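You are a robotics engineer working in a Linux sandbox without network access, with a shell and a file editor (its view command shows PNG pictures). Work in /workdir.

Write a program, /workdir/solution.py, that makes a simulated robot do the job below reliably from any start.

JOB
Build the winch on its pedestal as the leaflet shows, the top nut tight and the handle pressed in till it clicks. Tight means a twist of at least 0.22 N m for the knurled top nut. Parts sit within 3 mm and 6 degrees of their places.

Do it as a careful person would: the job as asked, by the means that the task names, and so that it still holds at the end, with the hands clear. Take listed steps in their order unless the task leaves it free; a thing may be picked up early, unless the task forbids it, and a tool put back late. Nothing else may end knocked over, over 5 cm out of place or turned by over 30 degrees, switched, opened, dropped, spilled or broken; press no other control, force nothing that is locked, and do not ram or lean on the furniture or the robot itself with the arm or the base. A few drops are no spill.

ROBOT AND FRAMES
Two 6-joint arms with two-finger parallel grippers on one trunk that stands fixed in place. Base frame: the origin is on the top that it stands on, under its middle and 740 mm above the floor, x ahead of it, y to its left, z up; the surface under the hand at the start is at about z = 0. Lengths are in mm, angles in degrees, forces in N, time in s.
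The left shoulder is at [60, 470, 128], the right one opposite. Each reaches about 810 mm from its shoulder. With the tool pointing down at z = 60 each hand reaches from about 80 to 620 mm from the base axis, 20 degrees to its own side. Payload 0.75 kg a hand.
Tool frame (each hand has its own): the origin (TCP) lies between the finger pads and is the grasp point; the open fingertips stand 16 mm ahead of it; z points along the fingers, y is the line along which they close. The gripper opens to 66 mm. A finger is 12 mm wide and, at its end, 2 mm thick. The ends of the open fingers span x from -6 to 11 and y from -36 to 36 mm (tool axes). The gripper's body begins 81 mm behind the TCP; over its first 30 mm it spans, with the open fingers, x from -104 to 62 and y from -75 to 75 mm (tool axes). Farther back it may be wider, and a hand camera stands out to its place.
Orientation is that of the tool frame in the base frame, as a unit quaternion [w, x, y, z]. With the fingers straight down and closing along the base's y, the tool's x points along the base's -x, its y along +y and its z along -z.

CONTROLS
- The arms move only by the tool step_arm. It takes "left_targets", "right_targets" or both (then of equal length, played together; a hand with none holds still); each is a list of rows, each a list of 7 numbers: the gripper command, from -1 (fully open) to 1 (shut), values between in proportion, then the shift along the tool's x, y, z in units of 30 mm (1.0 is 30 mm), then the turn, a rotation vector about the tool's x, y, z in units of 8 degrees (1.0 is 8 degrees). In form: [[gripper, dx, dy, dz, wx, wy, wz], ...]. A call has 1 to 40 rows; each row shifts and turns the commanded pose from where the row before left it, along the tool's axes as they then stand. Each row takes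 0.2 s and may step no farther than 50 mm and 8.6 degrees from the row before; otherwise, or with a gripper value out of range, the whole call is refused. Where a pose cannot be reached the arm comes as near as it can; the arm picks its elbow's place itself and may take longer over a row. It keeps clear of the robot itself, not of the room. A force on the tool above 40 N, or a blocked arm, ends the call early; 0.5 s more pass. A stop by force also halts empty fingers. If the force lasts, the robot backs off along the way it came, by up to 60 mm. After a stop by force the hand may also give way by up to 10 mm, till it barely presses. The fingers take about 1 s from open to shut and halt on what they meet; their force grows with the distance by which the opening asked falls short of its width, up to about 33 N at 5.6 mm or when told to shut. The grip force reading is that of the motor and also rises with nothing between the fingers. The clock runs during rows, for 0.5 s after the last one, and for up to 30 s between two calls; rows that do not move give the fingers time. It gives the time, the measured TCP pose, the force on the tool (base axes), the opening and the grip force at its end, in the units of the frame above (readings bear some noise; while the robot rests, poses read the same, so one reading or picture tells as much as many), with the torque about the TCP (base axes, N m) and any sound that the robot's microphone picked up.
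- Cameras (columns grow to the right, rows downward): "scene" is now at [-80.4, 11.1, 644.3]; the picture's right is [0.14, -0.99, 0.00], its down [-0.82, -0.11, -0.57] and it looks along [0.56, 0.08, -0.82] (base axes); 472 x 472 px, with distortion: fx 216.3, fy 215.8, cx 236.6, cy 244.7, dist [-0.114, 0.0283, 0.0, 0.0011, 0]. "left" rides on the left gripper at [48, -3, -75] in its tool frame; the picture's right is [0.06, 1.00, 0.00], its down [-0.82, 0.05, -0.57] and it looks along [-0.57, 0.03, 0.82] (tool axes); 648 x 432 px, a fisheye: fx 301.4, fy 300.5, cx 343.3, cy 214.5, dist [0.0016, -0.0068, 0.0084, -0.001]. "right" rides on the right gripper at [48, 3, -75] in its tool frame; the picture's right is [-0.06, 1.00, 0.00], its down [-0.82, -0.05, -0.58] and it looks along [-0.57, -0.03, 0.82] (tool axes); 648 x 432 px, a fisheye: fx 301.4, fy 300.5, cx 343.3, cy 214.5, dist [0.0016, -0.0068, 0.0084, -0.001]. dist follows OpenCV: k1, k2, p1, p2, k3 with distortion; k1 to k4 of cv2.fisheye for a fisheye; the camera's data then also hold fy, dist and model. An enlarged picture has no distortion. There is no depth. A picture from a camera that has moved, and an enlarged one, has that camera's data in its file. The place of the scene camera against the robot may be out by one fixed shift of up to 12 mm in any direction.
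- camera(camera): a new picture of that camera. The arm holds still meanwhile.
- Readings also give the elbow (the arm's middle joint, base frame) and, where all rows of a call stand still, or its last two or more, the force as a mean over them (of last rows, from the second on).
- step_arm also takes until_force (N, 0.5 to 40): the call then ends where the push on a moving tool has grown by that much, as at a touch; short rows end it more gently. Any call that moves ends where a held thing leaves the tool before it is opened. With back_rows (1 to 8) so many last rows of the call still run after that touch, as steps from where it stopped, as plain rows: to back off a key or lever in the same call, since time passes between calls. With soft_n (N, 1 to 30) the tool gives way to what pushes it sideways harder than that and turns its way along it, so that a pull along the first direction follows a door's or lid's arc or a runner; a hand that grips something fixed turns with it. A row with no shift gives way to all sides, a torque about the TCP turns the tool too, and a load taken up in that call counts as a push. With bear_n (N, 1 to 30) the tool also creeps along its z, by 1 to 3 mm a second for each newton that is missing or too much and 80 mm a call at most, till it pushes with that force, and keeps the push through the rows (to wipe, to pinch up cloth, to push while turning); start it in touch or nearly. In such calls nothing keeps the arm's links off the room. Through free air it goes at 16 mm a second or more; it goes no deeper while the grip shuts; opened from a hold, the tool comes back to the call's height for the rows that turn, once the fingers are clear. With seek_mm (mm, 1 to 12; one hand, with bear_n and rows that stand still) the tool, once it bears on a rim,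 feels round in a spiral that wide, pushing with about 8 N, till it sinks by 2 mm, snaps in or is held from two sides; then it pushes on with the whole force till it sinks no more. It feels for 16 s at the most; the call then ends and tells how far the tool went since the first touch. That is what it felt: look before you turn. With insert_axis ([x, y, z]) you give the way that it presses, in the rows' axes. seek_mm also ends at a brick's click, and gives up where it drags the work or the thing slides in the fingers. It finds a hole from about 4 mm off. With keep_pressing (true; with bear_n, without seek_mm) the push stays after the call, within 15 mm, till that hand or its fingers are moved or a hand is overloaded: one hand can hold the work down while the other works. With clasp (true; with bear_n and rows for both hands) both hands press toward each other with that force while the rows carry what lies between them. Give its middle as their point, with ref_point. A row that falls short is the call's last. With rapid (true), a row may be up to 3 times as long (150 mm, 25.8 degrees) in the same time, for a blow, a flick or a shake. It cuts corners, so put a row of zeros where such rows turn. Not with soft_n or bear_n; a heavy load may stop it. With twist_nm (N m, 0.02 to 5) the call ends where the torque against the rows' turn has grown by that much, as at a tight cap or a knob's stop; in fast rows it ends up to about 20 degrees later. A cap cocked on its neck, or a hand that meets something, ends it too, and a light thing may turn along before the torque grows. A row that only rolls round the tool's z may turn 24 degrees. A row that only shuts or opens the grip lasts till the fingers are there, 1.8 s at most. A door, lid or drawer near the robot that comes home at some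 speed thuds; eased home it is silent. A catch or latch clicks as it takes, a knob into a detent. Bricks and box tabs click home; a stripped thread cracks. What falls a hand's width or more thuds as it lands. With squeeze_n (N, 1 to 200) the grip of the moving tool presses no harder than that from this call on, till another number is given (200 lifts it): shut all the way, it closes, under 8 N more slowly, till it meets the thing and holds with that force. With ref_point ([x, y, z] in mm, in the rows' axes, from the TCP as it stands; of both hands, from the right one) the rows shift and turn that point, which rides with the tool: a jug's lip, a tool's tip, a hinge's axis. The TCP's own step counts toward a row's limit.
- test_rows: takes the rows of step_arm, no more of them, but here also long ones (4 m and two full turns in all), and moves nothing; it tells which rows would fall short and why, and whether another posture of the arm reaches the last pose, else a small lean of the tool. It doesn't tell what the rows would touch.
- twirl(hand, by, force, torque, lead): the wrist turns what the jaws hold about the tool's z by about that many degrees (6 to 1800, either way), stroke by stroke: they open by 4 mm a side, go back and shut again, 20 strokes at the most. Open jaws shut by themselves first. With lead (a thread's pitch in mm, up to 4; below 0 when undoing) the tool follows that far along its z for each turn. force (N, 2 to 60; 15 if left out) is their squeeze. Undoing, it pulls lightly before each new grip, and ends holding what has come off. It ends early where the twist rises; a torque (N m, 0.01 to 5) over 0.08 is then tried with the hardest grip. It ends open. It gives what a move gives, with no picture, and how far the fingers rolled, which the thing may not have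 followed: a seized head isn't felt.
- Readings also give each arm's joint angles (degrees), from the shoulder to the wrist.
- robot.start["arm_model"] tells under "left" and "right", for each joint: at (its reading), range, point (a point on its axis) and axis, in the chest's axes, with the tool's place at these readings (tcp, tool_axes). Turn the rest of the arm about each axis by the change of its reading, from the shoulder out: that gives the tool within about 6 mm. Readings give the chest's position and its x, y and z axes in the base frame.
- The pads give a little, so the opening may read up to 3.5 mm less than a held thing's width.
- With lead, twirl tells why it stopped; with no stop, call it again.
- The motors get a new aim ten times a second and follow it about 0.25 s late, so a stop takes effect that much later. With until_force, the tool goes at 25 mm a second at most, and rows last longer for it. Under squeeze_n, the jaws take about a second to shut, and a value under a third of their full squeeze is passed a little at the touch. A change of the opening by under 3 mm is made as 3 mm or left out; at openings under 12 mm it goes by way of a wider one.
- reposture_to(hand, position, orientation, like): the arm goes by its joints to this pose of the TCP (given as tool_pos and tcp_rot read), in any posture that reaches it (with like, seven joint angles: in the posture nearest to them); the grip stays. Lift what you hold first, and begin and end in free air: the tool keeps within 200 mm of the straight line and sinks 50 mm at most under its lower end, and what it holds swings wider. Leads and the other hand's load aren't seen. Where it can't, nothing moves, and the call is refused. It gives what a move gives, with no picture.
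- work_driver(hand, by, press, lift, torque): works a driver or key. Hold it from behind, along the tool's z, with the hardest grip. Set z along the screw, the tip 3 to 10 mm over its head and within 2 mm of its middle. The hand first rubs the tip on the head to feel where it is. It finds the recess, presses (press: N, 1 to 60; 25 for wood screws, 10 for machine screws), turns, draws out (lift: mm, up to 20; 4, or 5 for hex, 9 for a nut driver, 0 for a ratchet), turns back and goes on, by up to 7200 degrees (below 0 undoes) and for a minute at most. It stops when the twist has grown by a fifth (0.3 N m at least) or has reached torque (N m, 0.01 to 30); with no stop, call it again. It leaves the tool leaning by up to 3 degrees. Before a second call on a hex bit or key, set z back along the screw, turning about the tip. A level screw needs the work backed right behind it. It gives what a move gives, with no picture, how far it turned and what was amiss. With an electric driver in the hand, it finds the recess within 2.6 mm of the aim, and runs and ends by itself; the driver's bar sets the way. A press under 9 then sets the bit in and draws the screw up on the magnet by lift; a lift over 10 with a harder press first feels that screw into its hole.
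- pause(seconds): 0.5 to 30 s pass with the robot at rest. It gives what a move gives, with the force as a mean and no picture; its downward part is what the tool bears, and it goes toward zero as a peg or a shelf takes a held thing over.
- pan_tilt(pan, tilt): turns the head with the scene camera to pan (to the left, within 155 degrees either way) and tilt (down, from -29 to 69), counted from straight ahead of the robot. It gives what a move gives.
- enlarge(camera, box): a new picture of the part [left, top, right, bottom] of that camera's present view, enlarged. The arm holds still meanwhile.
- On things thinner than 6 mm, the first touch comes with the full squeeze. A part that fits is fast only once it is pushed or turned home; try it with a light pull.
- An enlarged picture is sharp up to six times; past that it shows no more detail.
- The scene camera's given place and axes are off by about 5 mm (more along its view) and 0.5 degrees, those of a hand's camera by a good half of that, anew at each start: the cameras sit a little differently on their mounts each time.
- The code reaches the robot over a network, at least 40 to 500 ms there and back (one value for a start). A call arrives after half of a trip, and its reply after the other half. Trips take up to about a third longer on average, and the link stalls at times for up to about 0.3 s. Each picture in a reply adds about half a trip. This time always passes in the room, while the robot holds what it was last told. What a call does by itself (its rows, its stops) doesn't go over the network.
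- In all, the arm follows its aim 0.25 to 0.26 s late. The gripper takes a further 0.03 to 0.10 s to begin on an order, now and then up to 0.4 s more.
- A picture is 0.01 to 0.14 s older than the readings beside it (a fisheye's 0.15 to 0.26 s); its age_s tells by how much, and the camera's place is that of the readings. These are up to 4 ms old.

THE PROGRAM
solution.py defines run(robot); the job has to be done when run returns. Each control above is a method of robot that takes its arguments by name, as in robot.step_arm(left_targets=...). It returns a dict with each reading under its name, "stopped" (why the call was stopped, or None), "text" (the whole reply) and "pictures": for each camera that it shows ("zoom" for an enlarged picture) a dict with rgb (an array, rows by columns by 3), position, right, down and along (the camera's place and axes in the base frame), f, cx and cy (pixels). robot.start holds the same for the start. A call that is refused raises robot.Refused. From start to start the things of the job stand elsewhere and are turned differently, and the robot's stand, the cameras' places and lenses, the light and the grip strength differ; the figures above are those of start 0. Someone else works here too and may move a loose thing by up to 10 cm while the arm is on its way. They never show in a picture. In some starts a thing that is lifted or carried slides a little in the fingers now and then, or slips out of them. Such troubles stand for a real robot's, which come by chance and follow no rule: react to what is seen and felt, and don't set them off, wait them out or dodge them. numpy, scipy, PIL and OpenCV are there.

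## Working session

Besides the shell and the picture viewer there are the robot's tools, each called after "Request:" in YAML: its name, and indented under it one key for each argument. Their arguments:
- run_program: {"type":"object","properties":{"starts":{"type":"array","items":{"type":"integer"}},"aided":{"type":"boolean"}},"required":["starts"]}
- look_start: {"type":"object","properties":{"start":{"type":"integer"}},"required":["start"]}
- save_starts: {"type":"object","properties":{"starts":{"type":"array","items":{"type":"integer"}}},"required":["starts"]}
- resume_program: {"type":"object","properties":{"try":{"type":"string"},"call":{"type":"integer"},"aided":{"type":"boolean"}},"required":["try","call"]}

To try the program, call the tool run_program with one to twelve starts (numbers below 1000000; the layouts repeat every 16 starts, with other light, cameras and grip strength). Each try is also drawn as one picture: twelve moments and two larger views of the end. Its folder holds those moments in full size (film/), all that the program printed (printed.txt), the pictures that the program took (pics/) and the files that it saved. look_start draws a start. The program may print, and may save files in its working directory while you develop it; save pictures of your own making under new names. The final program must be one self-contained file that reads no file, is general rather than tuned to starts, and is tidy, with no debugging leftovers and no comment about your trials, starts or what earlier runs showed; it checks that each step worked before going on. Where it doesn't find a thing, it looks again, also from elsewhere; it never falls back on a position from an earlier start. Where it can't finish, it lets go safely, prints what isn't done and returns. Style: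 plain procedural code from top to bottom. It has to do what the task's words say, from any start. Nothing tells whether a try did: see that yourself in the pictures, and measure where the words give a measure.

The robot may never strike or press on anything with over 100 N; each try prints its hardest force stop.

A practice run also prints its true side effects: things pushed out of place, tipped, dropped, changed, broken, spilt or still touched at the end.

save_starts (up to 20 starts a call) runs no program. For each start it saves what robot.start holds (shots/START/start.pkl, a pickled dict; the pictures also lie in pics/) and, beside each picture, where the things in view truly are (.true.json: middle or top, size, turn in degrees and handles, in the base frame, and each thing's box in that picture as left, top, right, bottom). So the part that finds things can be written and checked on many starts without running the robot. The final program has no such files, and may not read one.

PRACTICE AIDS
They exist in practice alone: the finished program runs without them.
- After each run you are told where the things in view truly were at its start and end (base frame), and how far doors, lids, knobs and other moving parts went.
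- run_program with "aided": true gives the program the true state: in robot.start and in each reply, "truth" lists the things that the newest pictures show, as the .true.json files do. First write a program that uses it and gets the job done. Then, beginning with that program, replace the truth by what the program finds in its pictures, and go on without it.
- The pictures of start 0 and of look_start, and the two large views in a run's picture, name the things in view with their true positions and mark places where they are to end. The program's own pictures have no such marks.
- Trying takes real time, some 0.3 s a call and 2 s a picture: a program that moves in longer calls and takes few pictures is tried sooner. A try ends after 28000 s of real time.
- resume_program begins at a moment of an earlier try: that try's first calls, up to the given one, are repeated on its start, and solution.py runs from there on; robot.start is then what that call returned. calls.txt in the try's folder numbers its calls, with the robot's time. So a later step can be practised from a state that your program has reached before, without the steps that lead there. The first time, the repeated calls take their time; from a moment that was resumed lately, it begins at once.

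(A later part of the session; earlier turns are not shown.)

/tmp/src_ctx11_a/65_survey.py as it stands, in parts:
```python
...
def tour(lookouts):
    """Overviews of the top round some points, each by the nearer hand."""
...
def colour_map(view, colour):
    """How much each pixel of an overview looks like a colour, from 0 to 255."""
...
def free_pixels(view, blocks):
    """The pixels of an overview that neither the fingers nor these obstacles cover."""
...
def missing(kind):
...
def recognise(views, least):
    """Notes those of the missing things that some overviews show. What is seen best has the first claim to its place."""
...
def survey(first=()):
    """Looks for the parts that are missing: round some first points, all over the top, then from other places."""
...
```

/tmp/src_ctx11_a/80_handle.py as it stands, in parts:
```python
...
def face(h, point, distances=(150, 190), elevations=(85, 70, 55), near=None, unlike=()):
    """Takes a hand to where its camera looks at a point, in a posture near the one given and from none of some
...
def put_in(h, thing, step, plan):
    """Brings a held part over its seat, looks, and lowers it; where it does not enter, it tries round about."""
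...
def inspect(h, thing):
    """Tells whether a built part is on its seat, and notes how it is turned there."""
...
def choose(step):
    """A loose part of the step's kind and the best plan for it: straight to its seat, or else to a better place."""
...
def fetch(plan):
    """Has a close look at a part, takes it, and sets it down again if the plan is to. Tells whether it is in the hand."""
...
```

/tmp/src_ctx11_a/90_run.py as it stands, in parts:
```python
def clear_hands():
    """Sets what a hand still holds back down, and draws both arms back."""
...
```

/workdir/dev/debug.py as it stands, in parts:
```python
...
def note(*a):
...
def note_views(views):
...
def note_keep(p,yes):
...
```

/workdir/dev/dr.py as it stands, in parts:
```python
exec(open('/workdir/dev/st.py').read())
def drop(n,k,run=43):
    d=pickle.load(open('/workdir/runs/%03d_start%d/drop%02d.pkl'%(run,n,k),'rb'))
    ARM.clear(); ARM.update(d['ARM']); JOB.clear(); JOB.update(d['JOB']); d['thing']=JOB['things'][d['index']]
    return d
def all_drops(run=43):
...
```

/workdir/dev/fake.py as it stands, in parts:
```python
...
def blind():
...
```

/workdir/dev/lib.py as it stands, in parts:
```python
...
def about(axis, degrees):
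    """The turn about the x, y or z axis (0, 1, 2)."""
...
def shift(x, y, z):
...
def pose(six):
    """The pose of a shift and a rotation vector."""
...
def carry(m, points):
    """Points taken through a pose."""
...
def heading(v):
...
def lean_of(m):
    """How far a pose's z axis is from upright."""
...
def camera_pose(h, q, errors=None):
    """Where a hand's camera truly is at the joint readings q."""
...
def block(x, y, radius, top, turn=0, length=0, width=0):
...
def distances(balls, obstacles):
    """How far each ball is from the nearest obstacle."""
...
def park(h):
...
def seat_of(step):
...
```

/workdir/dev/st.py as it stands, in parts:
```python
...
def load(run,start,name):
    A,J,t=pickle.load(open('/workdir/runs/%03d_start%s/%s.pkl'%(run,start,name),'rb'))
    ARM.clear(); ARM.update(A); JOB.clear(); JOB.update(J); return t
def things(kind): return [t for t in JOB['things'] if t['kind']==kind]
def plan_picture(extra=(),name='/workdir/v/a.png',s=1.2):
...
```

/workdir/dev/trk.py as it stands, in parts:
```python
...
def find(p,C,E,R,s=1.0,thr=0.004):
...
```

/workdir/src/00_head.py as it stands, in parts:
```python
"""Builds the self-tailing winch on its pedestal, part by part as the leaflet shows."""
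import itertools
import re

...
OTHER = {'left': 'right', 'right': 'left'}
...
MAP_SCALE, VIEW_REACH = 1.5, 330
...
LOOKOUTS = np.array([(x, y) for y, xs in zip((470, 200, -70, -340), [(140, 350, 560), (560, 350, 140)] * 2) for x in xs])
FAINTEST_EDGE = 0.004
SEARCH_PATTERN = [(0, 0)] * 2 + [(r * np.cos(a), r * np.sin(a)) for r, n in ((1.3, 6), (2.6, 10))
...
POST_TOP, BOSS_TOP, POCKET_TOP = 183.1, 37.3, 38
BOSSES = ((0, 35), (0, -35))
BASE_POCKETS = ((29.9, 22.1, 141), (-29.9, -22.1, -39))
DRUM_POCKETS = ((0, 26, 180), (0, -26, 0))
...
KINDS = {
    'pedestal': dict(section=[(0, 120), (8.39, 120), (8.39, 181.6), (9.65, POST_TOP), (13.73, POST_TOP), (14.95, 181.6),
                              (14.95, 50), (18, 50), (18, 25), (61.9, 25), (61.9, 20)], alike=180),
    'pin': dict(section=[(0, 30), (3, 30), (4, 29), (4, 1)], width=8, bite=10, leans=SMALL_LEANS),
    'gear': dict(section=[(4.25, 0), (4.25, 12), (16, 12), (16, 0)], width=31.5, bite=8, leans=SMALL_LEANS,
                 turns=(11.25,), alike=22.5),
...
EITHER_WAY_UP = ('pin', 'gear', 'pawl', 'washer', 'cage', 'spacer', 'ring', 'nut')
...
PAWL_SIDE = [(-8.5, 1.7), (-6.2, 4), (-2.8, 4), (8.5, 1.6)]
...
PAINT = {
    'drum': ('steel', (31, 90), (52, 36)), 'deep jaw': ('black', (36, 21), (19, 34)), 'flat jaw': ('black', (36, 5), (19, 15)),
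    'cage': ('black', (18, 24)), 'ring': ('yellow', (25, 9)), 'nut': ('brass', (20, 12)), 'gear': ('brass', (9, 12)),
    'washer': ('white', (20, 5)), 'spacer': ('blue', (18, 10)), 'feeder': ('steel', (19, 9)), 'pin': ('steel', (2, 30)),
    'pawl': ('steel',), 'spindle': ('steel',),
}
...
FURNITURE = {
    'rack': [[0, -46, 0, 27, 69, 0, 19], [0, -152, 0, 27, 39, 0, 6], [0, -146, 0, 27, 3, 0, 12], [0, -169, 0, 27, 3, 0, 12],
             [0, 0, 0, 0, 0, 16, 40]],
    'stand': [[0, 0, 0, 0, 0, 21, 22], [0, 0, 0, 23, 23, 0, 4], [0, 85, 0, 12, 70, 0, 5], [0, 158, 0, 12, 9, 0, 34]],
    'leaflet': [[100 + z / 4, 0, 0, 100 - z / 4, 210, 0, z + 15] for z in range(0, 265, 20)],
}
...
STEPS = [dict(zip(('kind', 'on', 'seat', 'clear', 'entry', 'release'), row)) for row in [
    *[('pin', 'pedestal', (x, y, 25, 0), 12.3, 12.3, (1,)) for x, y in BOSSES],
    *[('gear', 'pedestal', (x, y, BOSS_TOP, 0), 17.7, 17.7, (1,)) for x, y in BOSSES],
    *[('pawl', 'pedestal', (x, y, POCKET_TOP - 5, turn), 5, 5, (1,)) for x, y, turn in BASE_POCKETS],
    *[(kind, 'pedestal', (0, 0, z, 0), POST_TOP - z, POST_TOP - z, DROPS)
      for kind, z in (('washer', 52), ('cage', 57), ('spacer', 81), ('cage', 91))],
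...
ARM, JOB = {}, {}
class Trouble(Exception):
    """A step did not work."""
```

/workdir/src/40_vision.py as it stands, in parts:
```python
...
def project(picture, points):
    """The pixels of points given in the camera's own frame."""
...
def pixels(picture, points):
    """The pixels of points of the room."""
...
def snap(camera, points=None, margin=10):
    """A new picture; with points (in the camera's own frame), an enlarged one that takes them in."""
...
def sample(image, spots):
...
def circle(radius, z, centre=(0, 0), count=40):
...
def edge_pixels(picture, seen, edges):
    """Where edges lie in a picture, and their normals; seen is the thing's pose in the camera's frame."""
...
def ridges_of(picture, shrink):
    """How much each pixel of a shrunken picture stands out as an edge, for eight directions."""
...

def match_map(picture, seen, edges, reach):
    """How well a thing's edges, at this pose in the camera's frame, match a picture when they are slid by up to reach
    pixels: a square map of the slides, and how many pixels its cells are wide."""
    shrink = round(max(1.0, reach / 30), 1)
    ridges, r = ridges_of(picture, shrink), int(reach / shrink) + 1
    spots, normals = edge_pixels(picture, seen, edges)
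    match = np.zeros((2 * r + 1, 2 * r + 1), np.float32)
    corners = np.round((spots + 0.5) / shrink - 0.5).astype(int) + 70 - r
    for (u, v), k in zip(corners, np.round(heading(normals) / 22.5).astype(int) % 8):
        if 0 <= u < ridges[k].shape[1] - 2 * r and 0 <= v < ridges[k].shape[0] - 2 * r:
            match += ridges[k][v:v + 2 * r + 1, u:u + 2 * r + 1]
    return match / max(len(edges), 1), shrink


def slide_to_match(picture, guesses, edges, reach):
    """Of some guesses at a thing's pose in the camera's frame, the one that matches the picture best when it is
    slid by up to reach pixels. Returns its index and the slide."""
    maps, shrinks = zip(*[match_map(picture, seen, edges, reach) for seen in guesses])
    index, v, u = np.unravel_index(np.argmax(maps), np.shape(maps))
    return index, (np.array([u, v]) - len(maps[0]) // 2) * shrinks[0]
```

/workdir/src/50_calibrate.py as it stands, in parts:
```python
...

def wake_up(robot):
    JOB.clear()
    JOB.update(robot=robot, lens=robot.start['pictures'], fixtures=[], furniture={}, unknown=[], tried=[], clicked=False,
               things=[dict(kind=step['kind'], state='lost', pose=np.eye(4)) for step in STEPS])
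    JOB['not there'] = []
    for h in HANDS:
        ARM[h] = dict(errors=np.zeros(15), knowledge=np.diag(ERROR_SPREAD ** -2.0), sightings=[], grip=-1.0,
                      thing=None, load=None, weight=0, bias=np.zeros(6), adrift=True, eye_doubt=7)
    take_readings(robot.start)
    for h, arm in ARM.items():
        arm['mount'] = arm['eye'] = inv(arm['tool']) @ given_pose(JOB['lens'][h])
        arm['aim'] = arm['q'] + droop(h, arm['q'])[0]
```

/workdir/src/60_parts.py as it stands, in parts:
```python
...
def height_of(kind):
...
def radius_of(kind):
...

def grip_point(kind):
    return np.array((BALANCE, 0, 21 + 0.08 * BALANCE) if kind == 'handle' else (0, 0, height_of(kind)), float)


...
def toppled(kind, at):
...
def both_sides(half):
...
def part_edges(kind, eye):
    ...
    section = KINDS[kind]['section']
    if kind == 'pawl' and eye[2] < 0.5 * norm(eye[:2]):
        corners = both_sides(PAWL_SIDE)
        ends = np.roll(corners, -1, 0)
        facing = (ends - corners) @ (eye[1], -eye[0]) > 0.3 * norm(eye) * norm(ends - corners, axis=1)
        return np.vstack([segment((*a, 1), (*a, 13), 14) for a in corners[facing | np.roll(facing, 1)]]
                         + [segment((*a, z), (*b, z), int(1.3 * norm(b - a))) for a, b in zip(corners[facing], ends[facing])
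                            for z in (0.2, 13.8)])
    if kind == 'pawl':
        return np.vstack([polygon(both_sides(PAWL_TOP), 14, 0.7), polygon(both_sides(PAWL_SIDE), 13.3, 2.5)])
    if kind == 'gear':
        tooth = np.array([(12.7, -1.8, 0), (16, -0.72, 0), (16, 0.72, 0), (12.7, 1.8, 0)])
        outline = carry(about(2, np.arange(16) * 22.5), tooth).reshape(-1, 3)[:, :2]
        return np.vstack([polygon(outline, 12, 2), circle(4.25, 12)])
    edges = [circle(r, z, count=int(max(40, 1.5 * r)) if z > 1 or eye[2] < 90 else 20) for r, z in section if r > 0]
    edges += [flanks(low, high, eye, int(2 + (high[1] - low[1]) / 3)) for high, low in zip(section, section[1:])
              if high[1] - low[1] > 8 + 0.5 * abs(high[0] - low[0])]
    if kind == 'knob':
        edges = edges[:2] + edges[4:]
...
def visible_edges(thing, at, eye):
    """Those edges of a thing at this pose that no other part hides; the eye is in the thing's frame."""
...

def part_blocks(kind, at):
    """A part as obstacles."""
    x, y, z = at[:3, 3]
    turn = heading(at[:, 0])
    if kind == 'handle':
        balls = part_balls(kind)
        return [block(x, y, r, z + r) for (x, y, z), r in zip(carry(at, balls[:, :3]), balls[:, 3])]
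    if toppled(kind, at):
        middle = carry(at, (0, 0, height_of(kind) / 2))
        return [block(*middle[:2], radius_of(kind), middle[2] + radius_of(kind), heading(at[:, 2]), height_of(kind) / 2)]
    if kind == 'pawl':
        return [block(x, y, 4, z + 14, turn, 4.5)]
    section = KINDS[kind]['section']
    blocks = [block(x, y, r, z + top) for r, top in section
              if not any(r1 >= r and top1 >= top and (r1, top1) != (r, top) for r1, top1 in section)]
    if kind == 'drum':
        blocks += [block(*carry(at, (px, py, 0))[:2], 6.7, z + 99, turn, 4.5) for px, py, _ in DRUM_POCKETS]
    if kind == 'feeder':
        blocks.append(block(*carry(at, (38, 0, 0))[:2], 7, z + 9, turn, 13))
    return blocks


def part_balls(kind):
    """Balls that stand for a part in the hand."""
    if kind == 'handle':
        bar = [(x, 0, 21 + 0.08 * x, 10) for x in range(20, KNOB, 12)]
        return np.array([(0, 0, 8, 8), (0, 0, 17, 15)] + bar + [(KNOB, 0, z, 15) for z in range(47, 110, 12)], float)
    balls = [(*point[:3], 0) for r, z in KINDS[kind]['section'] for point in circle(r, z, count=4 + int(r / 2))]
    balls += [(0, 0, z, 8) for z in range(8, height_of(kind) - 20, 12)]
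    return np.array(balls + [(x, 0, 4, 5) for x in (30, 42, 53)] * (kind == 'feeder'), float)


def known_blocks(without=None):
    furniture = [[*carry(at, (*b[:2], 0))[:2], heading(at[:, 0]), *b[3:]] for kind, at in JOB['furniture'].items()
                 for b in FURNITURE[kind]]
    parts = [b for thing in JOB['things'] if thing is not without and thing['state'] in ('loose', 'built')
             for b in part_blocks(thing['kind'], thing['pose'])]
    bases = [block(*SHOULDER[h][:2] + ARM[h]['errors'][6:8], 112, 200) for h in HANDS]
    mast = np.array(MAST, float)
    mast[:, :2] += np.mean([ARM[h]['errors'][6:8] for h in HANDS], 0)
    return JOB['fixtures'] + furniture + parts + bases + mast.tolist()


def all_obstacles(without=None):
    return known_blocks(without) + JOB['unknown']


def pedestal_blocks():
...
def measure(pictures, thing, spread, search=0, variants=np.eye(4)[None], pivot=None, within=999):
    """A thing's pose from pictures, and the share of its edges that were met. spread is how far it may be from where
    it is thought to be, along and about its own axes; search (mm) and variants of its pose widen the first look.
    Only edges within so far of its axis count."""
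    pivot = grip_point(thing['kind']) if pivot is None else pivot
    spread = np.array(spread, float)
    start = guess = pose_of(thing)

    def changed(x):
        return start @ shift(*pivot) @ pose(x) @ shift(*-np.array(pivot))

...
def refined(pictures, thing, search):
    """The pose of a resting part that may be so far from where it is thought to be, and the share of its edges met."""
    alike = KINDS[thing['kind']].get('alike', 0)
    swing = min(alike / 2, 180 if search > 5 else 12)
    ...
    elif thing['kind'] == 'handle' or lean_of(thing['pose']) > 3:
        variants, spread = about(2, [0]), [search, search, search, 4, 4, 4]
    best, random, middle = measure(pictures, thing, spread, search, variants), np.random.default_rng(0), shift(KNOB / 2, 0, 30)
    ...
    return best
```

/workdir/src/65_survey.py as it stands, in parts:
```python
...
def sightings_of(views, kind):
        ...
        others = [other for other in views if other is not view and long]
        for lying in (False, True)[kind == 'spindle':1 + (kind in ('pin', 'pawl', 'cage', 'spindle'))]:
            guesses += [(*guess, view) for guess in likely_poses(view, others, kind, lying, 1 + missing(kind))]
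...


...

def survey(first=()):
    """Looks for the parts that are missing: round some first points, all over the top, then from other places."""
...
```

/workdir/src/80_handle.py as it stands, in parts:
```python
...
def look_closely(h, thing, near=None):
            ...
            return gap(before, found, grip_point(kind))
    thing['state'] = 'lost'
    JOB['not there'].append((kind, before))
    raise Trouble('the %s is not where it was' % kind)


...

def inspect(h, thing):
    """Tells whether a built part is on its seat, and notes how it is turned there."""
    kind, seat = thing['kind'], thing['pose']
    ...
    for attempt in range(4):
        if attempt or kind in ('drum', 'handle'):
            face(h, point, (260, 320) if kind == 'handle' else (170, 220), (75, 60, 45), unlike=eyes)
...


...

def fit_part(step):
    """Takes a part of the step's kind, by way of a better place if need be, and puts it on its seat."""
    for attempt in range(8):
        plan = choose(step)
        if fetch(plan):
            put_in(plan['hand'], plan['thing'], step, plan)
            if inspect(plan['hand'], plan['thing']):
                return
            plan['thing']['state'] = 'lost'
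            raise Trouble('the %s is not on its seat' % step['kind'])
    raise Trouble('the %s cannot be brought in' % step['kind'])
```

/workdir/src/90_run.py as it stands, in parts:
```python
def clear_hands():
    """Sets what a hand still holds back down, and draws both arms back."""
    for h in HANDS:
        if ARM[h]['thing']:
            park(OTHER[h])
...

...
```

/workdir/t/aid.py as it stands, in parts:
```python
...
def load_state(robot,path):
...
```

View /workdir/v/a.png

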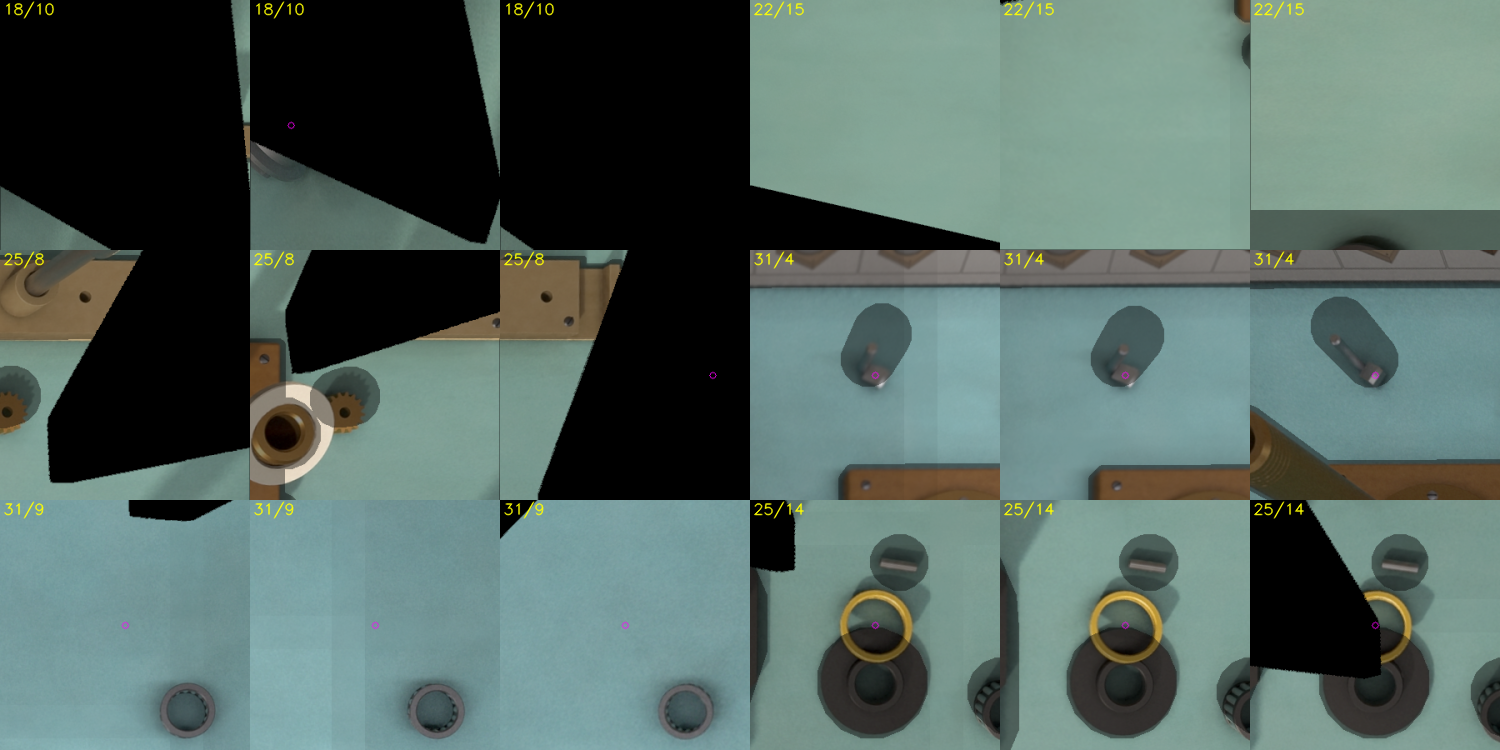

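```bash
cd /workdir && python - <<'E'
import sys; sys.path.insert(0,'dev'); from ed import *
# --- parts
sub('src/60_parts.py','''def grip_point(kind):''','''def middle_of(kind):
    return np.array([0, 0, height_of(kind) / 2])


def size_of(kind):
    return np.hypot(radius_of(kind), height_of(kind) / 2)


def grip_point(kind):''')
sub('src/60_parts.py',"middle = carry(at, (0, 0, height_of(kind) / 2))\n        return [block(*middle[:2], radius_of(kind), middle[2] + radius_of(kind), heading(at[:, 2]), height_of(kind) / 2)]",
"middle, half = carry(at, middle_of(kind)), height_of(kind) / 2\n        return [block(*middle[:2], 1, top, heading(at[:, 2]), half, radius_of(kind) - 1)]")
sub('src/60_parts.py',"""    if toppled(kind, at):
        middle,""","""    top = carry(at, part_balls(kind)[:, :3])[:, 2].max() if lean_of(at) > 8 else 0
    if toppled(kind, at):
        middle,""")
cut('src/60_parts.py',"def part_blocks(kind, at):","def part_balls(kind):",'''def part_blocks(kind, at):
    """A part as obstacles."""
    x, y, z = at[:3, 3]
    turn = heading(at[:, 0])
    if kind == 'handle':
        balls = part_balls(kind)
        return [block(x, y, r, z + r) for (x, y, z), r in zip(carry(at, balls[:, :3]), balls[:, 3])]
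    if lean_of(at) > 8:
        frame = about(2, heading(at[:, 2]))
        points = carry(inv(frame) @ at, part_balls(kind)[:, :3])
        low, high = points.min(0), points.max(0)
        half = (high - low)[:2] / 2
        rounding = half.min() * abs(at[2, 2])
        return [block(*carry(frame, (low + high) / 2)[:2], rounding, high[2], heading(at[:, 2]), *half - rounding)]
    if kind == 'pawl':
        return [block(x, y, 4, z + 14, turn, 4.5)]
    section = KINDS[kind]['section']
    blocks = [block(x, y, r, z + top) for r, top in section
              if not any(r1 >= r and top1 >= top and (r1, top1) != (r, top) for r1, top1 in section)]
    if kind == 'drum':
        blocks += [block(*carry(at, (px, py, 0))[:2], 6.7, z + 99, turn, 4.5) for px, py, _ in DRUM_POCKETS]
    if kind == 'feeder':
        blocks.append(block(*carry(at, (38, 0, 0))[:2], 7, z + 9, turn, 13))
    return blocks


''')
sub('src/60_parts.py',"""    balls = [(*point[:3], 0) for r, z in KINDS""","""    if kind == 'pawl':
        return np.array([(x, y, z, 0) for x, y in both_sides(PAWL_SIDE) for z in (0, 14)], float)
    balls = [(*point[:3], 0) for r, z in KINDS""")
cut('src/60_parts.py',"def known_blocks(without=None):","    parts = [b for","""def furniture_blocks(kinds):
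    return [[*carry(at, (*b[:2], 0))[:2], heading(at[:, 0]), *b[3:]] for kind, at in JOB['furniture'].items()
            for b in FURNITURE[kind] if kind in kinds]


def known_blocks(without=None):
""")
sub('src/60_parts.py',"JOB['fixtures'] + furniture + parts","JOB['fixtures'] + furniture_blocks(FURNITURE) + parts")
sub('src/60_parts.py',"""def all_obstacles(without=None):
    return known_blocks(without) + JOB['unknown']
""",'''def all_obstacles(without=None):
    return known_blocks(without) + JOB['unknown'] + JOB['feared']
''')
sub('src/60_parts.py',"along and about its own axes; search","along the room's axes and about its own; search")
sub('src/60_parts.py',"return start @ shift(*pivot) @ pose(x) @ shift(*-np.array(pivot))","return shift(*x[:3]) @ start @ shift(*pivot) @ pose(np.r_[0, 0, 0, x[3:]]) @ shift(*-np.array(pivot))")
sub('src/60_parts.py',"variants, spread = about(2, [0]), [search, search, search, 4, 4, 4]","variants, spread = about(2, [0]), [search, search, search if thing['kind'] == 'handle' else 2, 4, 4, 4]")
sub('src/50_calibrate.py',"""    JOB.update(robot=robot, lens=robot.start['pictures'], fixtures=[], furniture={}, unknown=[], tried=[], clicked=False,
               things=[dict(kind=step['kind'], state='lost', pose=np.eye(4)) for step in STEPS])
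    JOB['not there'] = []
""","""    JOB.update(robot=robot, lens=robot.start['pictures'], fixtures=[], furniture={}, unknown=[], feared=[], tried=[],
               absent=[], clicked=False, done=0,
               things=[dict(kind=step['kind'], state='lost', pose=np.eye(4), step=None) for step in STEPS])
""")
sub('src/65_survey.py',"JOB['not there']","JOB['absent']")
sub('src/80_handle.py',"JOB['not there']","JOB['absent']")
sub('src/65_survey.py',"middle = carry(at, (0, 0, height_of(kind) / 2))","middle = carry(at, middle_of(kind))")
sub('src/65_survey.py',"for lying in (False, True)[kind == 'spindle':1 + (kind in ('pin', 'pawl', 'cage', 'spindle'))]:","for lying in (False, True)[kind == 'spindle':1 + (kind in ('pin', 'spindle'))]:")
# --- vision
cut('src/40_vision.py',"def match_map(picture","def slide_to_match(",'''def match_map(picture, seen, edges, reach):
    """How well a thing's edges, at this pose in the camera's frame, match a picture when they are slid by up to reach
    pixels: a square map of the slides, and how many pixels its cells are wide."""
    shrink = round(max(1.0, reach / 30), 1)
    ridges, r = ridges_of(picture, shrink), int(reach / shrink) + 1
    spots, normals = edge_pixels(picture, seen, edges)
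    match = np.zeros((2 * r + 1, 2 * r + 1), np.float32)
    corners = np.round((spots + 0.5) / shrink - 0.5).astype(int) + 70 - r
    for (u, v), k in zip(corners, np.round(heading(normals) / 22.5).astype(int) % 8):
        if 0 <= u < ridges[k].shape[1] - 2 * r and 0 <= v < ridges[k].shape[0] - 2 * r:
            match += ridges[k][v:v + 2 * r + 1, u:u + 2 * r + 1]
    return match / max(len(edges), 1), shrink


def match_poses(picture, seen, edges, cell):
    """How well a thing's edges match a picture, blurred to cells of so many pixels, at some poses near the first."""
    shrink = round(max(1.0, cell), 1)
    spots = (project(picture, carry(seen, edges[:, :3])) + 0.5) / shrink + 69.5
    ways = np.round(heading(edge_pixels(picture, seen[0], edges)[1]) / 22.5).astype(int) % 8
    return sum(sample(ridges_of(picture, shrink)[k], spots[:, ways == k]).sum(1) for k in set(ways)) / max(len(edges), 1)


''')
open('src/85_hunt.py','w').write('''# ---------------------------------------------------------------- finding a part that has fallen or been moved

def attitudes(kind):
    """Turns that cover all the ways in which a part may lie."""
    alike = KINDS[kind].get('alike')
    step, spins = (18, range(0, 360, 18)) if alike == 360 else (11.25, (0, 7.5, 15) if kind == 'gear' else (0,))
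    return np.array([about(2, way) @ about(1, lean) @ about(2, spin)
                     for lean in np.arange(0, 91 if kind in EITHER_WAY_UP else 181, step)
                     for way in np.linspace(0, 360, 1 + int(360 / step * np.sin(np.radians(lean))), endpoint=False)
                     for spin in spins])


def spread_edges(picture, thing, at, spacing):
    """A thing's pose in a camera's frame, its visible edges, about so far apart in the picture, and their weight."""
    seen = inv(picture['pose']) @ at
    edges = visible_edges(thing, at, inv(seen)[:3, 3])
    cells = np.round(project(picture, carry(seen, edges[:, :3])) / picture['scale'] / spacing)
    edges = edges[np.unique(cells @ (1, 1000), return_index=True)[1]]
    return seen, edges, len(edges) ** 0.25


def rough_poses(pictures, thing, point, cell):
    """The few poses of a part, in any attitude and up to 20 cells from a point, that match some pictures best."""
    kind = thing['kind']
    poses = shift(*point) @ attitudes(kind) @ shift(*-middle_of(kind))
    grid = cell * np.array(list(itertools.product(range(-20, 21), repeat=3)))
    slides = [pixels(picture, point + grid) - pixels(picture, point) for picture in pictures]
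    scores, cells = np.zeros(len(poses)), {}
    for k, at in enumerate(poses):
        total = 0
        for index, picture in enumerate(pictures):
            seen, edges, weight = spread_edges(picture, thing, at, 3 * cell)
            match, shrink = match_map(picture, seen, edges, 30 * cell * picture['scale'])
            if index not in cells:
                cells[index] = np.clip(np.round(slides[index] / shrink).astype(int) + len(match) // 2, 0,
                                       len(match) - 1) @ (1, len(match))
            total = total + weight * match.ravel()[cells[index]]
        scores[k], poses[k] = total.max(), shift(*grid[total.argmax()]) @ at
    scores *= np.interp(sunk(thing, poses), (2, 8), (1, 0.3))
    axes, best = poses[:, :3, (0 if KINDS[kind].get('alike') == 360 else 2):3], []
    for attempt in range(16 if kind == 'pawl' else 10):
        best.append(scores.argmax())
        scores[norm(axes - axes[best[-1]], axis=(1, 2)) < 0.3] = -9
    return poses[best]


def sunk(thing, at):
    """How deep the most of a part at this pose would be inside other things."""
    points = carry(at, part_balls(thing['kind'])[:, :3])
    return -np.median(distances(np.insert(points, 3, 0, axis=-1), known_blocks(thing)), axis=-1)


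def polished(pictures, thing, at, cell):
    """A rough pose improved by ever smaller random trials, and how well it matches."""
    middle, random = shift(*middle_of(thing['kind'])), np.random.default_rng(0)
    for fine, step in itertools.product((cell, cell / 2, cell / 4), (1.2, 0.8, 0.5, 0.3)):
        x = random.normal(size=(6, 120)) * (np.arange(120) > 0) * fine * step
        turns = x[3:] * 80 / size_of(thing['kind'])
        tries = at @ middle @ shift(*x[:3]) @ about(0, turns[0]) @ about(1, turns[1]) @ about(2, turns[2]) @ inv(middle)
        matches = np.zeros(len(tries))
        for picture in pictures:
            _, edges, weight = spread_edges(picture, thing, at, 3 * fine)
            matches += weight * match_poses(picture, inv(picture['pose']) @ tries, edges, fine * picture['scale'])
        at = tries[matches.argmax()]
    return matches.max(), at


def any_pose(pictures, thing, point):
    """The pose of a part that may lie anyhow round a point, from pictures from two sides, and the share of its edges
    met. Where it can be, the part is taken to lie flat, and on the top or on the pedestal."""
    kind, middle = thing['kind'], middle_of(thing['kind'])
    cell = max(size_of(kind) / 21, 0.6)
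    for picture in pictures:
        picture['scale'] = picture['f'] / carry(inv(picture['pose']), point)[2]
    at = max((polished(pictures, thing, at, cell) for at in rough_poses(pictures, thing, point, cell)), key=lambda fit: fit[0])[1]
    spin = 12 if 'alike' in KINDS[kind] else 0.01
    at, share = measure(pictures, dict(thing, pose=at), [6, 6, 6, 12, 12, spin], pivot=middle)
    if abs(at[2, 2]) > 0.95:
        flat = shift(*carry(at, middle)) @ about(2, heading(at[:, 0])) @ about(0, 180 * (at[2, 2] < 0)) @ shift(*-middle)
        flat, flat_share = measure(pictures, dict(thing, pose=flat), [6, 6, 6, 0.01, 0.01, spin], 2, pivot=middle)
        if flat_share > share - 0.1:
            at, share = flat, flat_share
    gaps = np.array(LEVELS) - carry(at, part_balls(kind)[:, :3])[:, 2].min()
    lower = gaps[abs(gaps).argmin()]
    return shift(0, 0, lower * (abs(lower) < 6)) @ at, share * (sunk(thing, at) < 5)


def traces_of(views, thing):
    """Points where some overviews show a blob of a part's colour that no known thing explains, the likeliest first."""
    kind, blocks = thing['kind'], known_blocks()
    colour, rest = PAINT[kind][0], min(radius_of(kind), height_of(kind) / 2)
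    warm = pedestal_blocks() + furniture_blocks(('rack', 'stand')) if colour not in ('brass', 'yellow') else []
    points = np.stack(np.meshgrid(np.arange(-50, 750, 4.0), np.arange(-570, 700, 4.0),
                                  rest + np.array([0, 10, 20, 30, 45, 70, 100, 130, 160, POST_TOP])), -1).reshape(-1, 3)
    apart = distances(np.insert(points, 3, 0, axis=1), blocks)
    points = points[(apart > -3) & (apart < rest + 8)]
    points = np.resize(points, (len(points) // 1000 + 1, 1000, 3))
    blur = 0.55 * MAP_SCALE * np.sqrt(radius_of(kind) * size_of(kind))
    total, seen = 0, 0.5
    for view in views:
        free = np.float32(free_pixels(view, [b for b in blocks if b not in warm]))
        shows = np.maximum(colour_map(view, colour) * free, np.float32(0.7) * colour_map(view, 'not mat') * free_pixels(view, blocks))
        near, around = (cv2.GaussianBlur(np.dstack([shows / 255, free]), (0, 0), sigma) for sigma in (blur, 2 * blur + 12))
        spots = pixels(view, points)
        weight = sample(near[..., 1], spots)
        total, seen = total + weight * sample(near[..., 0] - around[..., 0] / (around[..., 1] + 0.05), spots), seen + weight
    points = points.reshape(-1, 3)
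    merit = (total / seen).ravel() * np.interp(norm(points[:, :2] - thing['pose'][:2, 3], axis=1), (60, 300), (1, 0.6))
    for name, place in JOB['absent']:
        merit[norm(points - place, axis=1) < 15 * (name == kind)] *= 0.3
    traces = []
    while merit.max() > 0.02 and len(traces) < 5:
        traces.append(points[merit.argmax()])
        merit[norm(points[:, :2] - traces[-1][:2], axis=1) < max(size_of(kind), 15)] = 0
    return traces


def pin_down(thing, point):
    """Looks closely from two sides for a part that may lie anyhow round a point. Tells whether it is there."""
    kind, size = thing['kind'], size_of(thing['kind'])
    h, pictures = 'left' if point[1] > 0 else 'right', []
    around = np.vstack([circle(1.4 * size + 18, point[2] + z, point[:2], 12)[:, :3] for z in (-15, 15)])
    park(OTHER[h])
    for attempt in range(2):
        face(h, point, np.array((130, 170)) + 2 * size, unlike=[picture['pose'][:3, 3] for picture in pictures])
        pictures.append(snap(h, carry(inv(camera_pose(h, ARM[h]['q'])), around), 0))
        note_keep(pictures[-1], True)  #D
    at, share = any_pose(pictures, thing, point)
    note('pin down', kind, point, carry(at, middle_of(kind)), 'lean', lean_of(at), 'share', share)  #D
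    twins = [other for other in JOB['things'] if other['kind'] == kind and other['state'] in ('loose', 'built')
             and norm(carry(other['pose'], middle_of(kind)) - carry(at, middle_of(kind))) < 6]
    if share < 0.4 or twins:
        JOB['absent'].append((kind, point))
        return False
    thing.update(pose=at, state='loose')
    return True


def fell_in(thing):
    """Tells whether a part that was lost over the seat of the present step has come to rest on it."""
    step = STEPS[JOB['done']]
    if step['kind'] != thing['kind'] or is_done(step):
        return False
    last, seat = thing['pose'], seat_of(step)
    if norm((last - seat)[:2, 3]) < 40 and last[2, 3] > seat[2, 3] - 5:
        h = 'left' if seat[1, 3] > 0 else 'right'
        park(OTHER[h])
        thing.update(pose=seat @ about(2, heading((inv(seat) @ last)[:, 0]) * (step['kind'] != 'pawl')), state='built', step=step)
        if not inspect(h, thing, False):
            thing.update(pose=last, state='lost')
    return thing['state'] == 'built'


def lost_things():
    return [thing for thing in JOB['things'] if thing['state'] == 'lost']


def fear_lost():
    """Whatever is lost may lie anywhere, also on top of the post."""
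    size = max([size_of(thing['kind']) if thing['kind'] != 'handle' else 70 for thing in lost_things()], default=0)
    JOB['feared'] = [block(300, 0, 5, 1.7 * size, 0, 600, 800), block(*JOB['pedestal'][:2, 3], 15 + size / 2, POST_TOP + size)]
    JOB['feared'] *= size > 0


def hunt():
    """Looks for the lost parts: round where they were last seen, on their seats, and then all over the top."""
    first = [thing['pose'][:2, 3] + aside for thing in lost_things()[:1] for aside in ((0, 0), (70, 70), (-70, -70))]
    views = []
    for lookouts, least in [(first, 0.65)] + ROUNDS:
        views += tour(lookouts) if lost_things() else []
        for thing in lost_things():
            for point in traces_of(views, thing) if thing['kind'] != 'handle' else ():
                with contextlib.suppress(Trouble):
                    if pin_down(thing, point):
                        break
            if thing['state'] == 'lost':
                fell_in(thing)
        recognise(views, least)
        if views: note_views(views)  #D
''')
sub('src/00_head.py',"import itertools\n","import contextlib\nimport itertools\n")
sub('src/00_head.py',"FAINTEST_EDGE =","""# The rounds of a search: from where the hands look, and the least merit of a find.
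ROUNDS = [(LOOKOUTS, 0.6), (LOOKOUTS + (-70, 90), 0.55), (LOOKOUTS + (60, -90), 0.5)]
FAINTEST_EDGE =""")
sub('src/00_head.py',"BOSSES = ((0, 35)","LEVELS = (0, 20, 25)\nBOSSES = ((0, 35)")
cut('src/65_survey.py',"def survey(first=()):",None,'''def survey():
    """Looks for the things all over the top, and again from other places while parts are missing."""
    views = []
    for lookouts, least in ROUNDS:
        if lost_things():
            views += tour(lookouts)
            recognise(views, least)
            note_views(views)  #D
    return views
''')
sub('src/65_survey.py',"""        finds = [(merit - 0.15 * sum(kind == name and norm((at - place)[:2, 3]) < 8 for name, place in JOB['absent']), kind, at)
                 for merit, kind, at in finds]""","""        finds = [(merit - 0.15 * sum(kind == name and norm(at[:2, 3] - place[:2]) < 8 for name, place in JOB['absent']), kind, at)
                 for merit, kind, at in finds]""")
sub('src/80_handle.py',"""    thing['state'] = 'lost'
    JOB['absent'].append((kind, before))
""","""    thing['state'] = 'lost'
    JOB['absent'].append((kind, before[:3, 3]))
""")
sub('src/80_handle.py','''def inspect(h, thing):
    """Tells whether a built part is on its seat, and notes how it is turned there."""''','''def inspect(h, thing, in_view=True):
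    """Tells whether a built part is on its seat, and notes how it is turned there."""''')
sub('src/80_handle.py',"if attempt or kind in ('drum', 'handle'):","if attempt or not in_view or kind in ('drum', 'handle'):")
sub('src/80_handle.py','''def fit_part(step):
    """Takes a part of the step's kind, by way of a better place if need be, and puts it on its seat."""
    for attempt in range(8):
        plan = choose(step)
        if fetch(plan):
            put_in(plan['hand'], plan['thing'], step, plan)
            if inspect(plan['hand'], plan['thing']):
                return
            plan['thing']['state'] = 'lost'
            raise Trouble('the %s is not on its seat' % step['kind'])
''','''def is_done(step):
    return any(thing['state'] == 'built' and thing['step'] is step for thing in JOB['things'])


def fit_part(step):
    """Takes a part of the step's kind, by way of a better place if need be, and puts it on its seat."""
    for attempt in range(10):
        if is_done(step):
            return
        plan = choose(step)
        if fetch(plan):
            put_in(plan['hand'], plan['thing'], step, plan)
            if not inspect(plan['hand'], plan['thing']):
                plan['thing']['state'] = 'lost'
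                raise Trouble('the %s is not on its seat' % step['kind'])
''')
sub('src/90_run.py',"""                clear_hands()
                lost = [thing['pose'][:2, 3] for thing in JOB['things'] if thing['state'] == 'lost']
                survey([lost[0] + aside for aside in ((0, 0), (70, 70), (-70, -70))] if lost else ())
            return""","""                fear_lost()
                clear_hands()
                hunt()
                JOB['feared'] = []
            return""")
sub('src/90_run.py',"""    wake_up(robot)
    JOB['done'] = 0
""","""    wake_up(robot)
""")
E
python build.py && sed -i "s/ARM.clear(); ARM.update(d\['ARM'\]); JOB.clear(); JOB.update(d\['JOB'\]);/ARM.clear(); ARM.update(d['ARM']); JOB.clear(); JOB.update(d['JOB']); patch();/" dev/dr.py && python - <<'E'
import sys; sys.path.insert(0,'/workdir/dev'); from ed import *
sub('/workdir/dev/st.py',"JOB.update(J); return t","JOB.update(J); patch(); return t")
sub('/workdir/dev/st.py',"def things(kind)","""def patch():
    for k in('feared','absent'): JOB.setdefault(k,[])
    for t in JOB['things']:
        t['step']=next((s for s in STEPS if s==t.get('step')),None)
def things(kind)""")
E
cat t/aid.py; cat dev/fake.py | head -80; cat dev/dry.py
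```

```text
2459 lines
NAMES={'gear pin':'pin','drum washer':'washer','roller cage':'cage','stripper ring':'ring','feeder arm':'feeder','knurled top nut':'nut'}
def truth_pedestal(robot):
    tr={t['name']:t for t in robot.start['truth']}
    ped=np.round((np.array(tr['drum washer']['centre'])+[-115,304,0]-[330,0,0])/50)*50+[330,0,0]
    JOB['pedestal']=shift(ped[0],ped[1],0); x,y=ped[:2]
    JOB['fixtures']=pedestal_blocks()+[block(x+335,y+6,5,270,0,95,215),block(-40,0,60,700),block(60,470,90,170),block(60,-470,90,170),block(300,0,5,120,0,600,800)]
    return ped
def truth_things(truth):
    JOB['things']=[]
    for t in truth:
        k=NAMES.get(t['name'],t['name'])
        if k in KINDS:
            M=shift(t['centre'][0],t['centre'][1],t['foot_top_z'][0])@about(2,t['yaw'])
            if k=='feeder': M=M@about(2,-90)@shift(-17,0,0)
            JOB['things'].append(dict(kind=k,pose=M,state='loose'))
        elif 'handle' in k: JOB['fixtures'].append(block(*t['centre'][:2],18,t['foot_top_z'][1],t['yaw'],100))
    x,y=JOB['pedestal'][:2,3]+(115,-304)
    JOB['fixtures']+=[block(x,y+114,1,17,0,27,69),block(x,y,1,6,0,27,45),block(x,y+13,1,12,0,27,3),block(x,y-10,1,12,0,27,3),block(x,y+159,16,40)]
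def show_truth(robot,h,names):
    T=robot.camera(camera=h).get('truth')
    for t in T:
        if NAMES.get(t['name'],t['name']) in names and norm(np.array(t['centre'][:2])-JOB['pedestal'][:2,3])<100: note('TRUTH',t['name'],np.array(t['centre'])-JOB['pedestal'][:3,3],t['yaw'],t['tilt'],t['foot_top_z'])
def save_state(name='state.pkl'):
    pickle.dump(({h:dict(ARM[h],reply=None) for h in HANDS},{k:v for k,v in JOB.items() if k not in('robot','hook')},DBG['t']),open(name,'wb'))
def load_state(robot,path):
    A,J,_=pickle.load(open(path,'rb')); JOB.update(J,robot=robot)
    JOB.setdefault('tried',[])
    for h in HANDS: ARM[h]=dict(dict(thing=None,weight=0,bias=np.zeros(6)),**A[h])
    for t in JOB['things']: t.setdefault('step',dict(on='pedestal'))
    if 'left_tool_pos' in robot.start: take_readings(robot.start)
def quick_start(robot,path):
    """no calibration: take it from an earlier run of the same start"""
    wake_up(robot); truth_pedestal(robot); JOB['base']=dict(kind='pedestal',pose=JOB['pedestal'],state='built')
    for h in HANDS: park(h)
    A,J,_=pickle.load(open(path,'rb')); JOB.update(J,robot=robot); JOB['fixtures']+=[block(60,470,90,170),block(60,-470,90,170)]
    for h in HANDS: ARM[h].update({k:A[h][k] for k in('errors','knowledge','sightings','eye','eye_doubt','mount')})
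def refresh(robot,kind):
    """aided stand-in for re-finding"""
    for tilt,pan in ((58,0),(58,40),(58,-40)):
        robot.pan_tilt(pan=pan,tilt=tilt)
        for t in robot.camera(camera='scene')['truth']:
            if NAMES.get(t['name'],t['name'])==kind:
                th=[x for x in JOB['things'] if x['kind']==kind and x['state']!='built'][0]
                note('REFRESH',t)
                M=shift(*t['centre'][:2],0)@about(2,t['yaw'])
                if kind=='feeder': M=M@about(2,-90)@shift(-17,0,0)
                th.update(pose=M,state='loose'); return
"""a crude stand-in for the robot (blank pictures, measure() returns its guess), to shake out bugs"""
import pickle,sys,os,numpy as np
FK=os.environ.get('FK','/tmp/fk'); os.makedirs(FK,exist_ok=True); os.chdir(FK)
if os.path.exists('log.txt'): os.remove('log.txt')
G={'__name__':'sol'}; exec(compile(open('/workdir/solution.py').read(),'solution.py','exec'),G); globals().update({k:v for k,v in G.items() if k!='__name__'})
DBG['keep']=False
class Robot:
    class Refused(Exception): pass
    def __init__(s,n,state=None):
        s.start=pickle.load(open(f'/workdir/shots/{n}/start.pkl','rb')); s.t=0; s.calls=0; s.pics=0; s.rows=0; s.w={h:66. for h in HANDS}; s.cmd={}; s.twist=0
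        for h in HANDS:
            if state: s.cmd[h]=chain(h,state[h]['aim'])[2]
            else:
                q=np.delete(s.start[h+'_joint angles'],2); s.cmd[h]=chain(h,q+droop(h,q)[0])[2]
        if state: s.start.update(s.reply())
        s.start.setdefault('truth',[])
    def reply(s,stopped=None):
        r=dict(time_s=s.t,stopped=stopped,text='',truth=[])
        for h in HANDS:
            a=solve_chain(h,s.cmd[h]); assert np.isfinite(a).all(),'out of reach'
            q=a-droop(h,a)[0]; q=a-droop(h,q)[0]; T=chain(h,q)[2]
            r.update({h+'_tool_pos':T[:3,3].tolist(),h+'_tcp_rot':np.roll(Rotation.from_matrix(T[:3,:3]).as_quat(),1).tolist(),h+'_grip_width':s.w[h],h+'_force':[0,0,0],h+'_moment':[0,0,0],h+'_finger_force':0,h+'_joint angles':np.insert(q,2,0).tolist()})
        return r
    def step_arm(s,left_targets=None,right_targets=None,**k):
        s.calls+=1; stopped=None
        if 'twist_nm' in k and s.twist>=8: return s.reply('twist')
        for h,rows in (('left',left_targets),('right',right_targets)):
            if not rows: continue
            assert 1<=len(rows)<=40
            for row in rows:
                d=np.array(row[1:])*[30,30,30,8,8,8]; assert np.isfinite(d).all() and norm(d[:3])<=50 and norm(d[3:])<=8.6 and abs(row[0])<=1,d
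                s.cmd[h]=s.cmd[h]@pose(d); s.t+=0.2; s.rows+=1
            w=33*(1-row[0])
            if w<1:
                w=(s.w[h] if ARM[h]['thing'] else getattr(s,'want',1.5)-1.5) if s.w[h]>3 else 0
            s.w[h]=w
        if 'twist_nm' in k:
            s.twist+=1
        s.t+=0.5; return s.reply(stopped)
    def reposture_to(s,hand,position,orientation,like=None):
        T=shift(*position); T[:3,:3]=Rotation.from_quat(np.roll(orientation,-1)).as_matrix(); s.cmd[hand]=T; s.calls+=1; return s.reply()
    def camera(s,camera,box=None):
        s.pics+=1; return dict(s.reply(),pictures={camera:dict(s.start['pictures'][camera])})
    enlarge=camera
    def pan_tilt(s,pan,tilt): return s.reply()
    def pause(s,seconds): return s.reply()
def blind():
    G['measure']=lambda pictures,thing,*a,**k:(pose_of(thing),0.9)
"""dry run on the stand-in: python dev/dry.py FIRST N.."""
import os,sys,time,traceback
os.environ['FK']='/tmp/fk%s'%sys.argv[2]
exec(open('/workdir/dev/fake.py').read()); blind()
RUNOF={0:40,1:39,2:38,3:38,4:40,5:39,6:40,7:40,8:40,9:40,10:40,11:40,12:41,13:41,14:41,15:41}
first=int(sys.argv[1])
for n in map(int,sys.argv[2:]):
    A,J,_=pickle.load(open('/workdir/runs/%03d_start%d/step00.pkl'%(RUNOF[n],n),'rb'))
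    ARM.clear(); ARM.update(A); JOB.clear(); JOB.update(J); JOB['tried']=[]; JOB.setdefault('not there',[])
    for s in STEPS[:first]:
        t=[t for t in JOB['things'] if t['kind']==s['kind'] and t['state']=='loose'][0]
        t.update(pose=seat_of(s)@shift(0,0,-6*(s['kind']=='nut')),state='built',step=s)
    JOB['robot']=R=Robot(n,A); DBG['troubles']=[]; DBG['log']=open('log%d.txt'%n,'w'); DBG['t0']=t0=time.time(); DBG['draw']=False
    G['survey']=lambda *a:None; G['note_state']=lambda *a:None; G['note_picture']=lambda *a:None; G['note_keep']=lambda *a:None
    G['press_handle0']=G.get('press_handle0',G['press_handle']); G['press_handle']=lambda *a:G['press_handle0'](*a) or True
    G['grasp0']=G.get('grasp0',G['grasp']); G['grasp']=lambda h,t,p:(G['set_fingers'](h,p['opening']),setattr(R,'want',p['width']),G['grasp0'](h,t,p),setattr(R,'want',1.5))
    try: build(first); clear_hands()
    except Trouble as e: print('FAIL',e)
    except Exception: traceback.print_exc()
    L=open('log%d.txt'%n).read().split('\n')
    print(n,'done',JOB['done'],'t',int(R.t),'cpu %d'%(time.time()-t0),'relays',[l.split()[l.split().index('PLAN')+1] for l in L if 'PLAN' in l and '{}' in l],DBG['troubles'][:5],flush=True)Traceback (most recent call last):
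  File "<stdin>", line 2, in <module>
  File "/workdir/dev/ed.py", line 2, in sub
    f='/workdir/'+f; s=open(f).read(); assert s.count(a)>=1,(f,a); open(f,'w').write(s.replace(a,b) if n==0 else s.replace(a,b,n))
                       ~~~~^^^
FileNotFoundError: [Errno 2] No such file or directory: '/workdir//workdir/dev/st.py'
```

```bash
cd /workdir && python - <<'E'
import sys; sys.path.insert(0,'/workdir/dev'); from ed import *
sub('dev/st.py',"JOB.update(J); return t","JOB.update(J); patch(); return t")
P="""def patch():
    for k in('feared','absent','tried'): JOB.setdefault(k,[])
    for t in JOB['things']:
        t['step']=next((s for s in STEPS if s==t.get('step')),None)
"""
sub('dev/st.py',"def things(kind)",P+"def things(kind)")
sub('t/aid.py',"def load_state(",P+"def load_state(")
sub('t/aid.py',"    for t in JOB['things']: t.setdefault('step',dict(on='pedestal'))\n","    patch()\n")
sub('dev/fake.py',"def blind():",P+"def blind():")
sub('dev/dry.py',"JOB.setdefault('not there',[])","patch()")
sub('dev/dry.py',"G['survey']=","G['hunt']=")
E
cat > /tmp/pl.py <<'E'
exec(open('/workdir/dev/dr.py').read())
import time
DBG['draw']=False; lib.note=lambda *a:None
OFF={16:(1,-8,-1),17:(2,6,-1),18:(8,-2,1),19:(-2,-5,0),22:(-4,3,0),25:(-11,2,0),26:(-8,-7,0),31:(-6,6,-1)}
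res={}
for n,k in all_drops()[int(sys.argv[1])::2]:
    d=drop(n,k); T=d['truth']; th=d['thing']; kind=th['kind']
    if not T or len(d['close'])<2: continue
    for t in JOB['things']:
        if t['state']=='gone': t['state']='lost'
    c=np.array(T['centre'],float)+OFF[n]; t0=time.time()
    at,share=any_pose(d['close'][:2],th,c+np.random.default_rng(n*100+k).normal(0,3,3))
    tl=T['tilt'] if kind not in EITHER_WAY_UP else min(T['tilt'],180-T['tilt']); le=lean_of(at); le=le if kind not in EITHER_WAY_UP else min(le,180-le)
    e=(carry(at,middle_of(kind))-c); ok=abs(tl-le)<5 and norm(e)<7.5 and share>0.4
    res[n,k]=(at,share,ok)
    if not ok: print(n,k,kind,'tilt %d/%.0f'%(tl,le),e.round(0),'%.2f'%share,'%.0fs'%(time.time()-t0),flush=True)
pickle.dump(res,open('/workdir/runs/anypose%s.pkl'%sys.argv[1],'wb')); print(len(res), time.time()-t0)
E
(OMP_NUM_THREADS=1 timeout 570 python /tmp/pl.py 0 > /tmp/o2.txt 2>&1 &  OMP_NUM_THREADS=1 timeout 570 python /tmp/pl.py 1; wait; cat /tmp/o2.txt)
```

```text
16 9 cage tilt 13/0 [ 6. -1. -3.] 0.28 3s
18 10 drum tilt 108/84 [ 13.   7. -39.] 0.10 4s
51 3.5313596725463867
31 9 cage tilt 0/83 [ -6.   9. -15.] 0.43 1s
45 5.184041738510132
```

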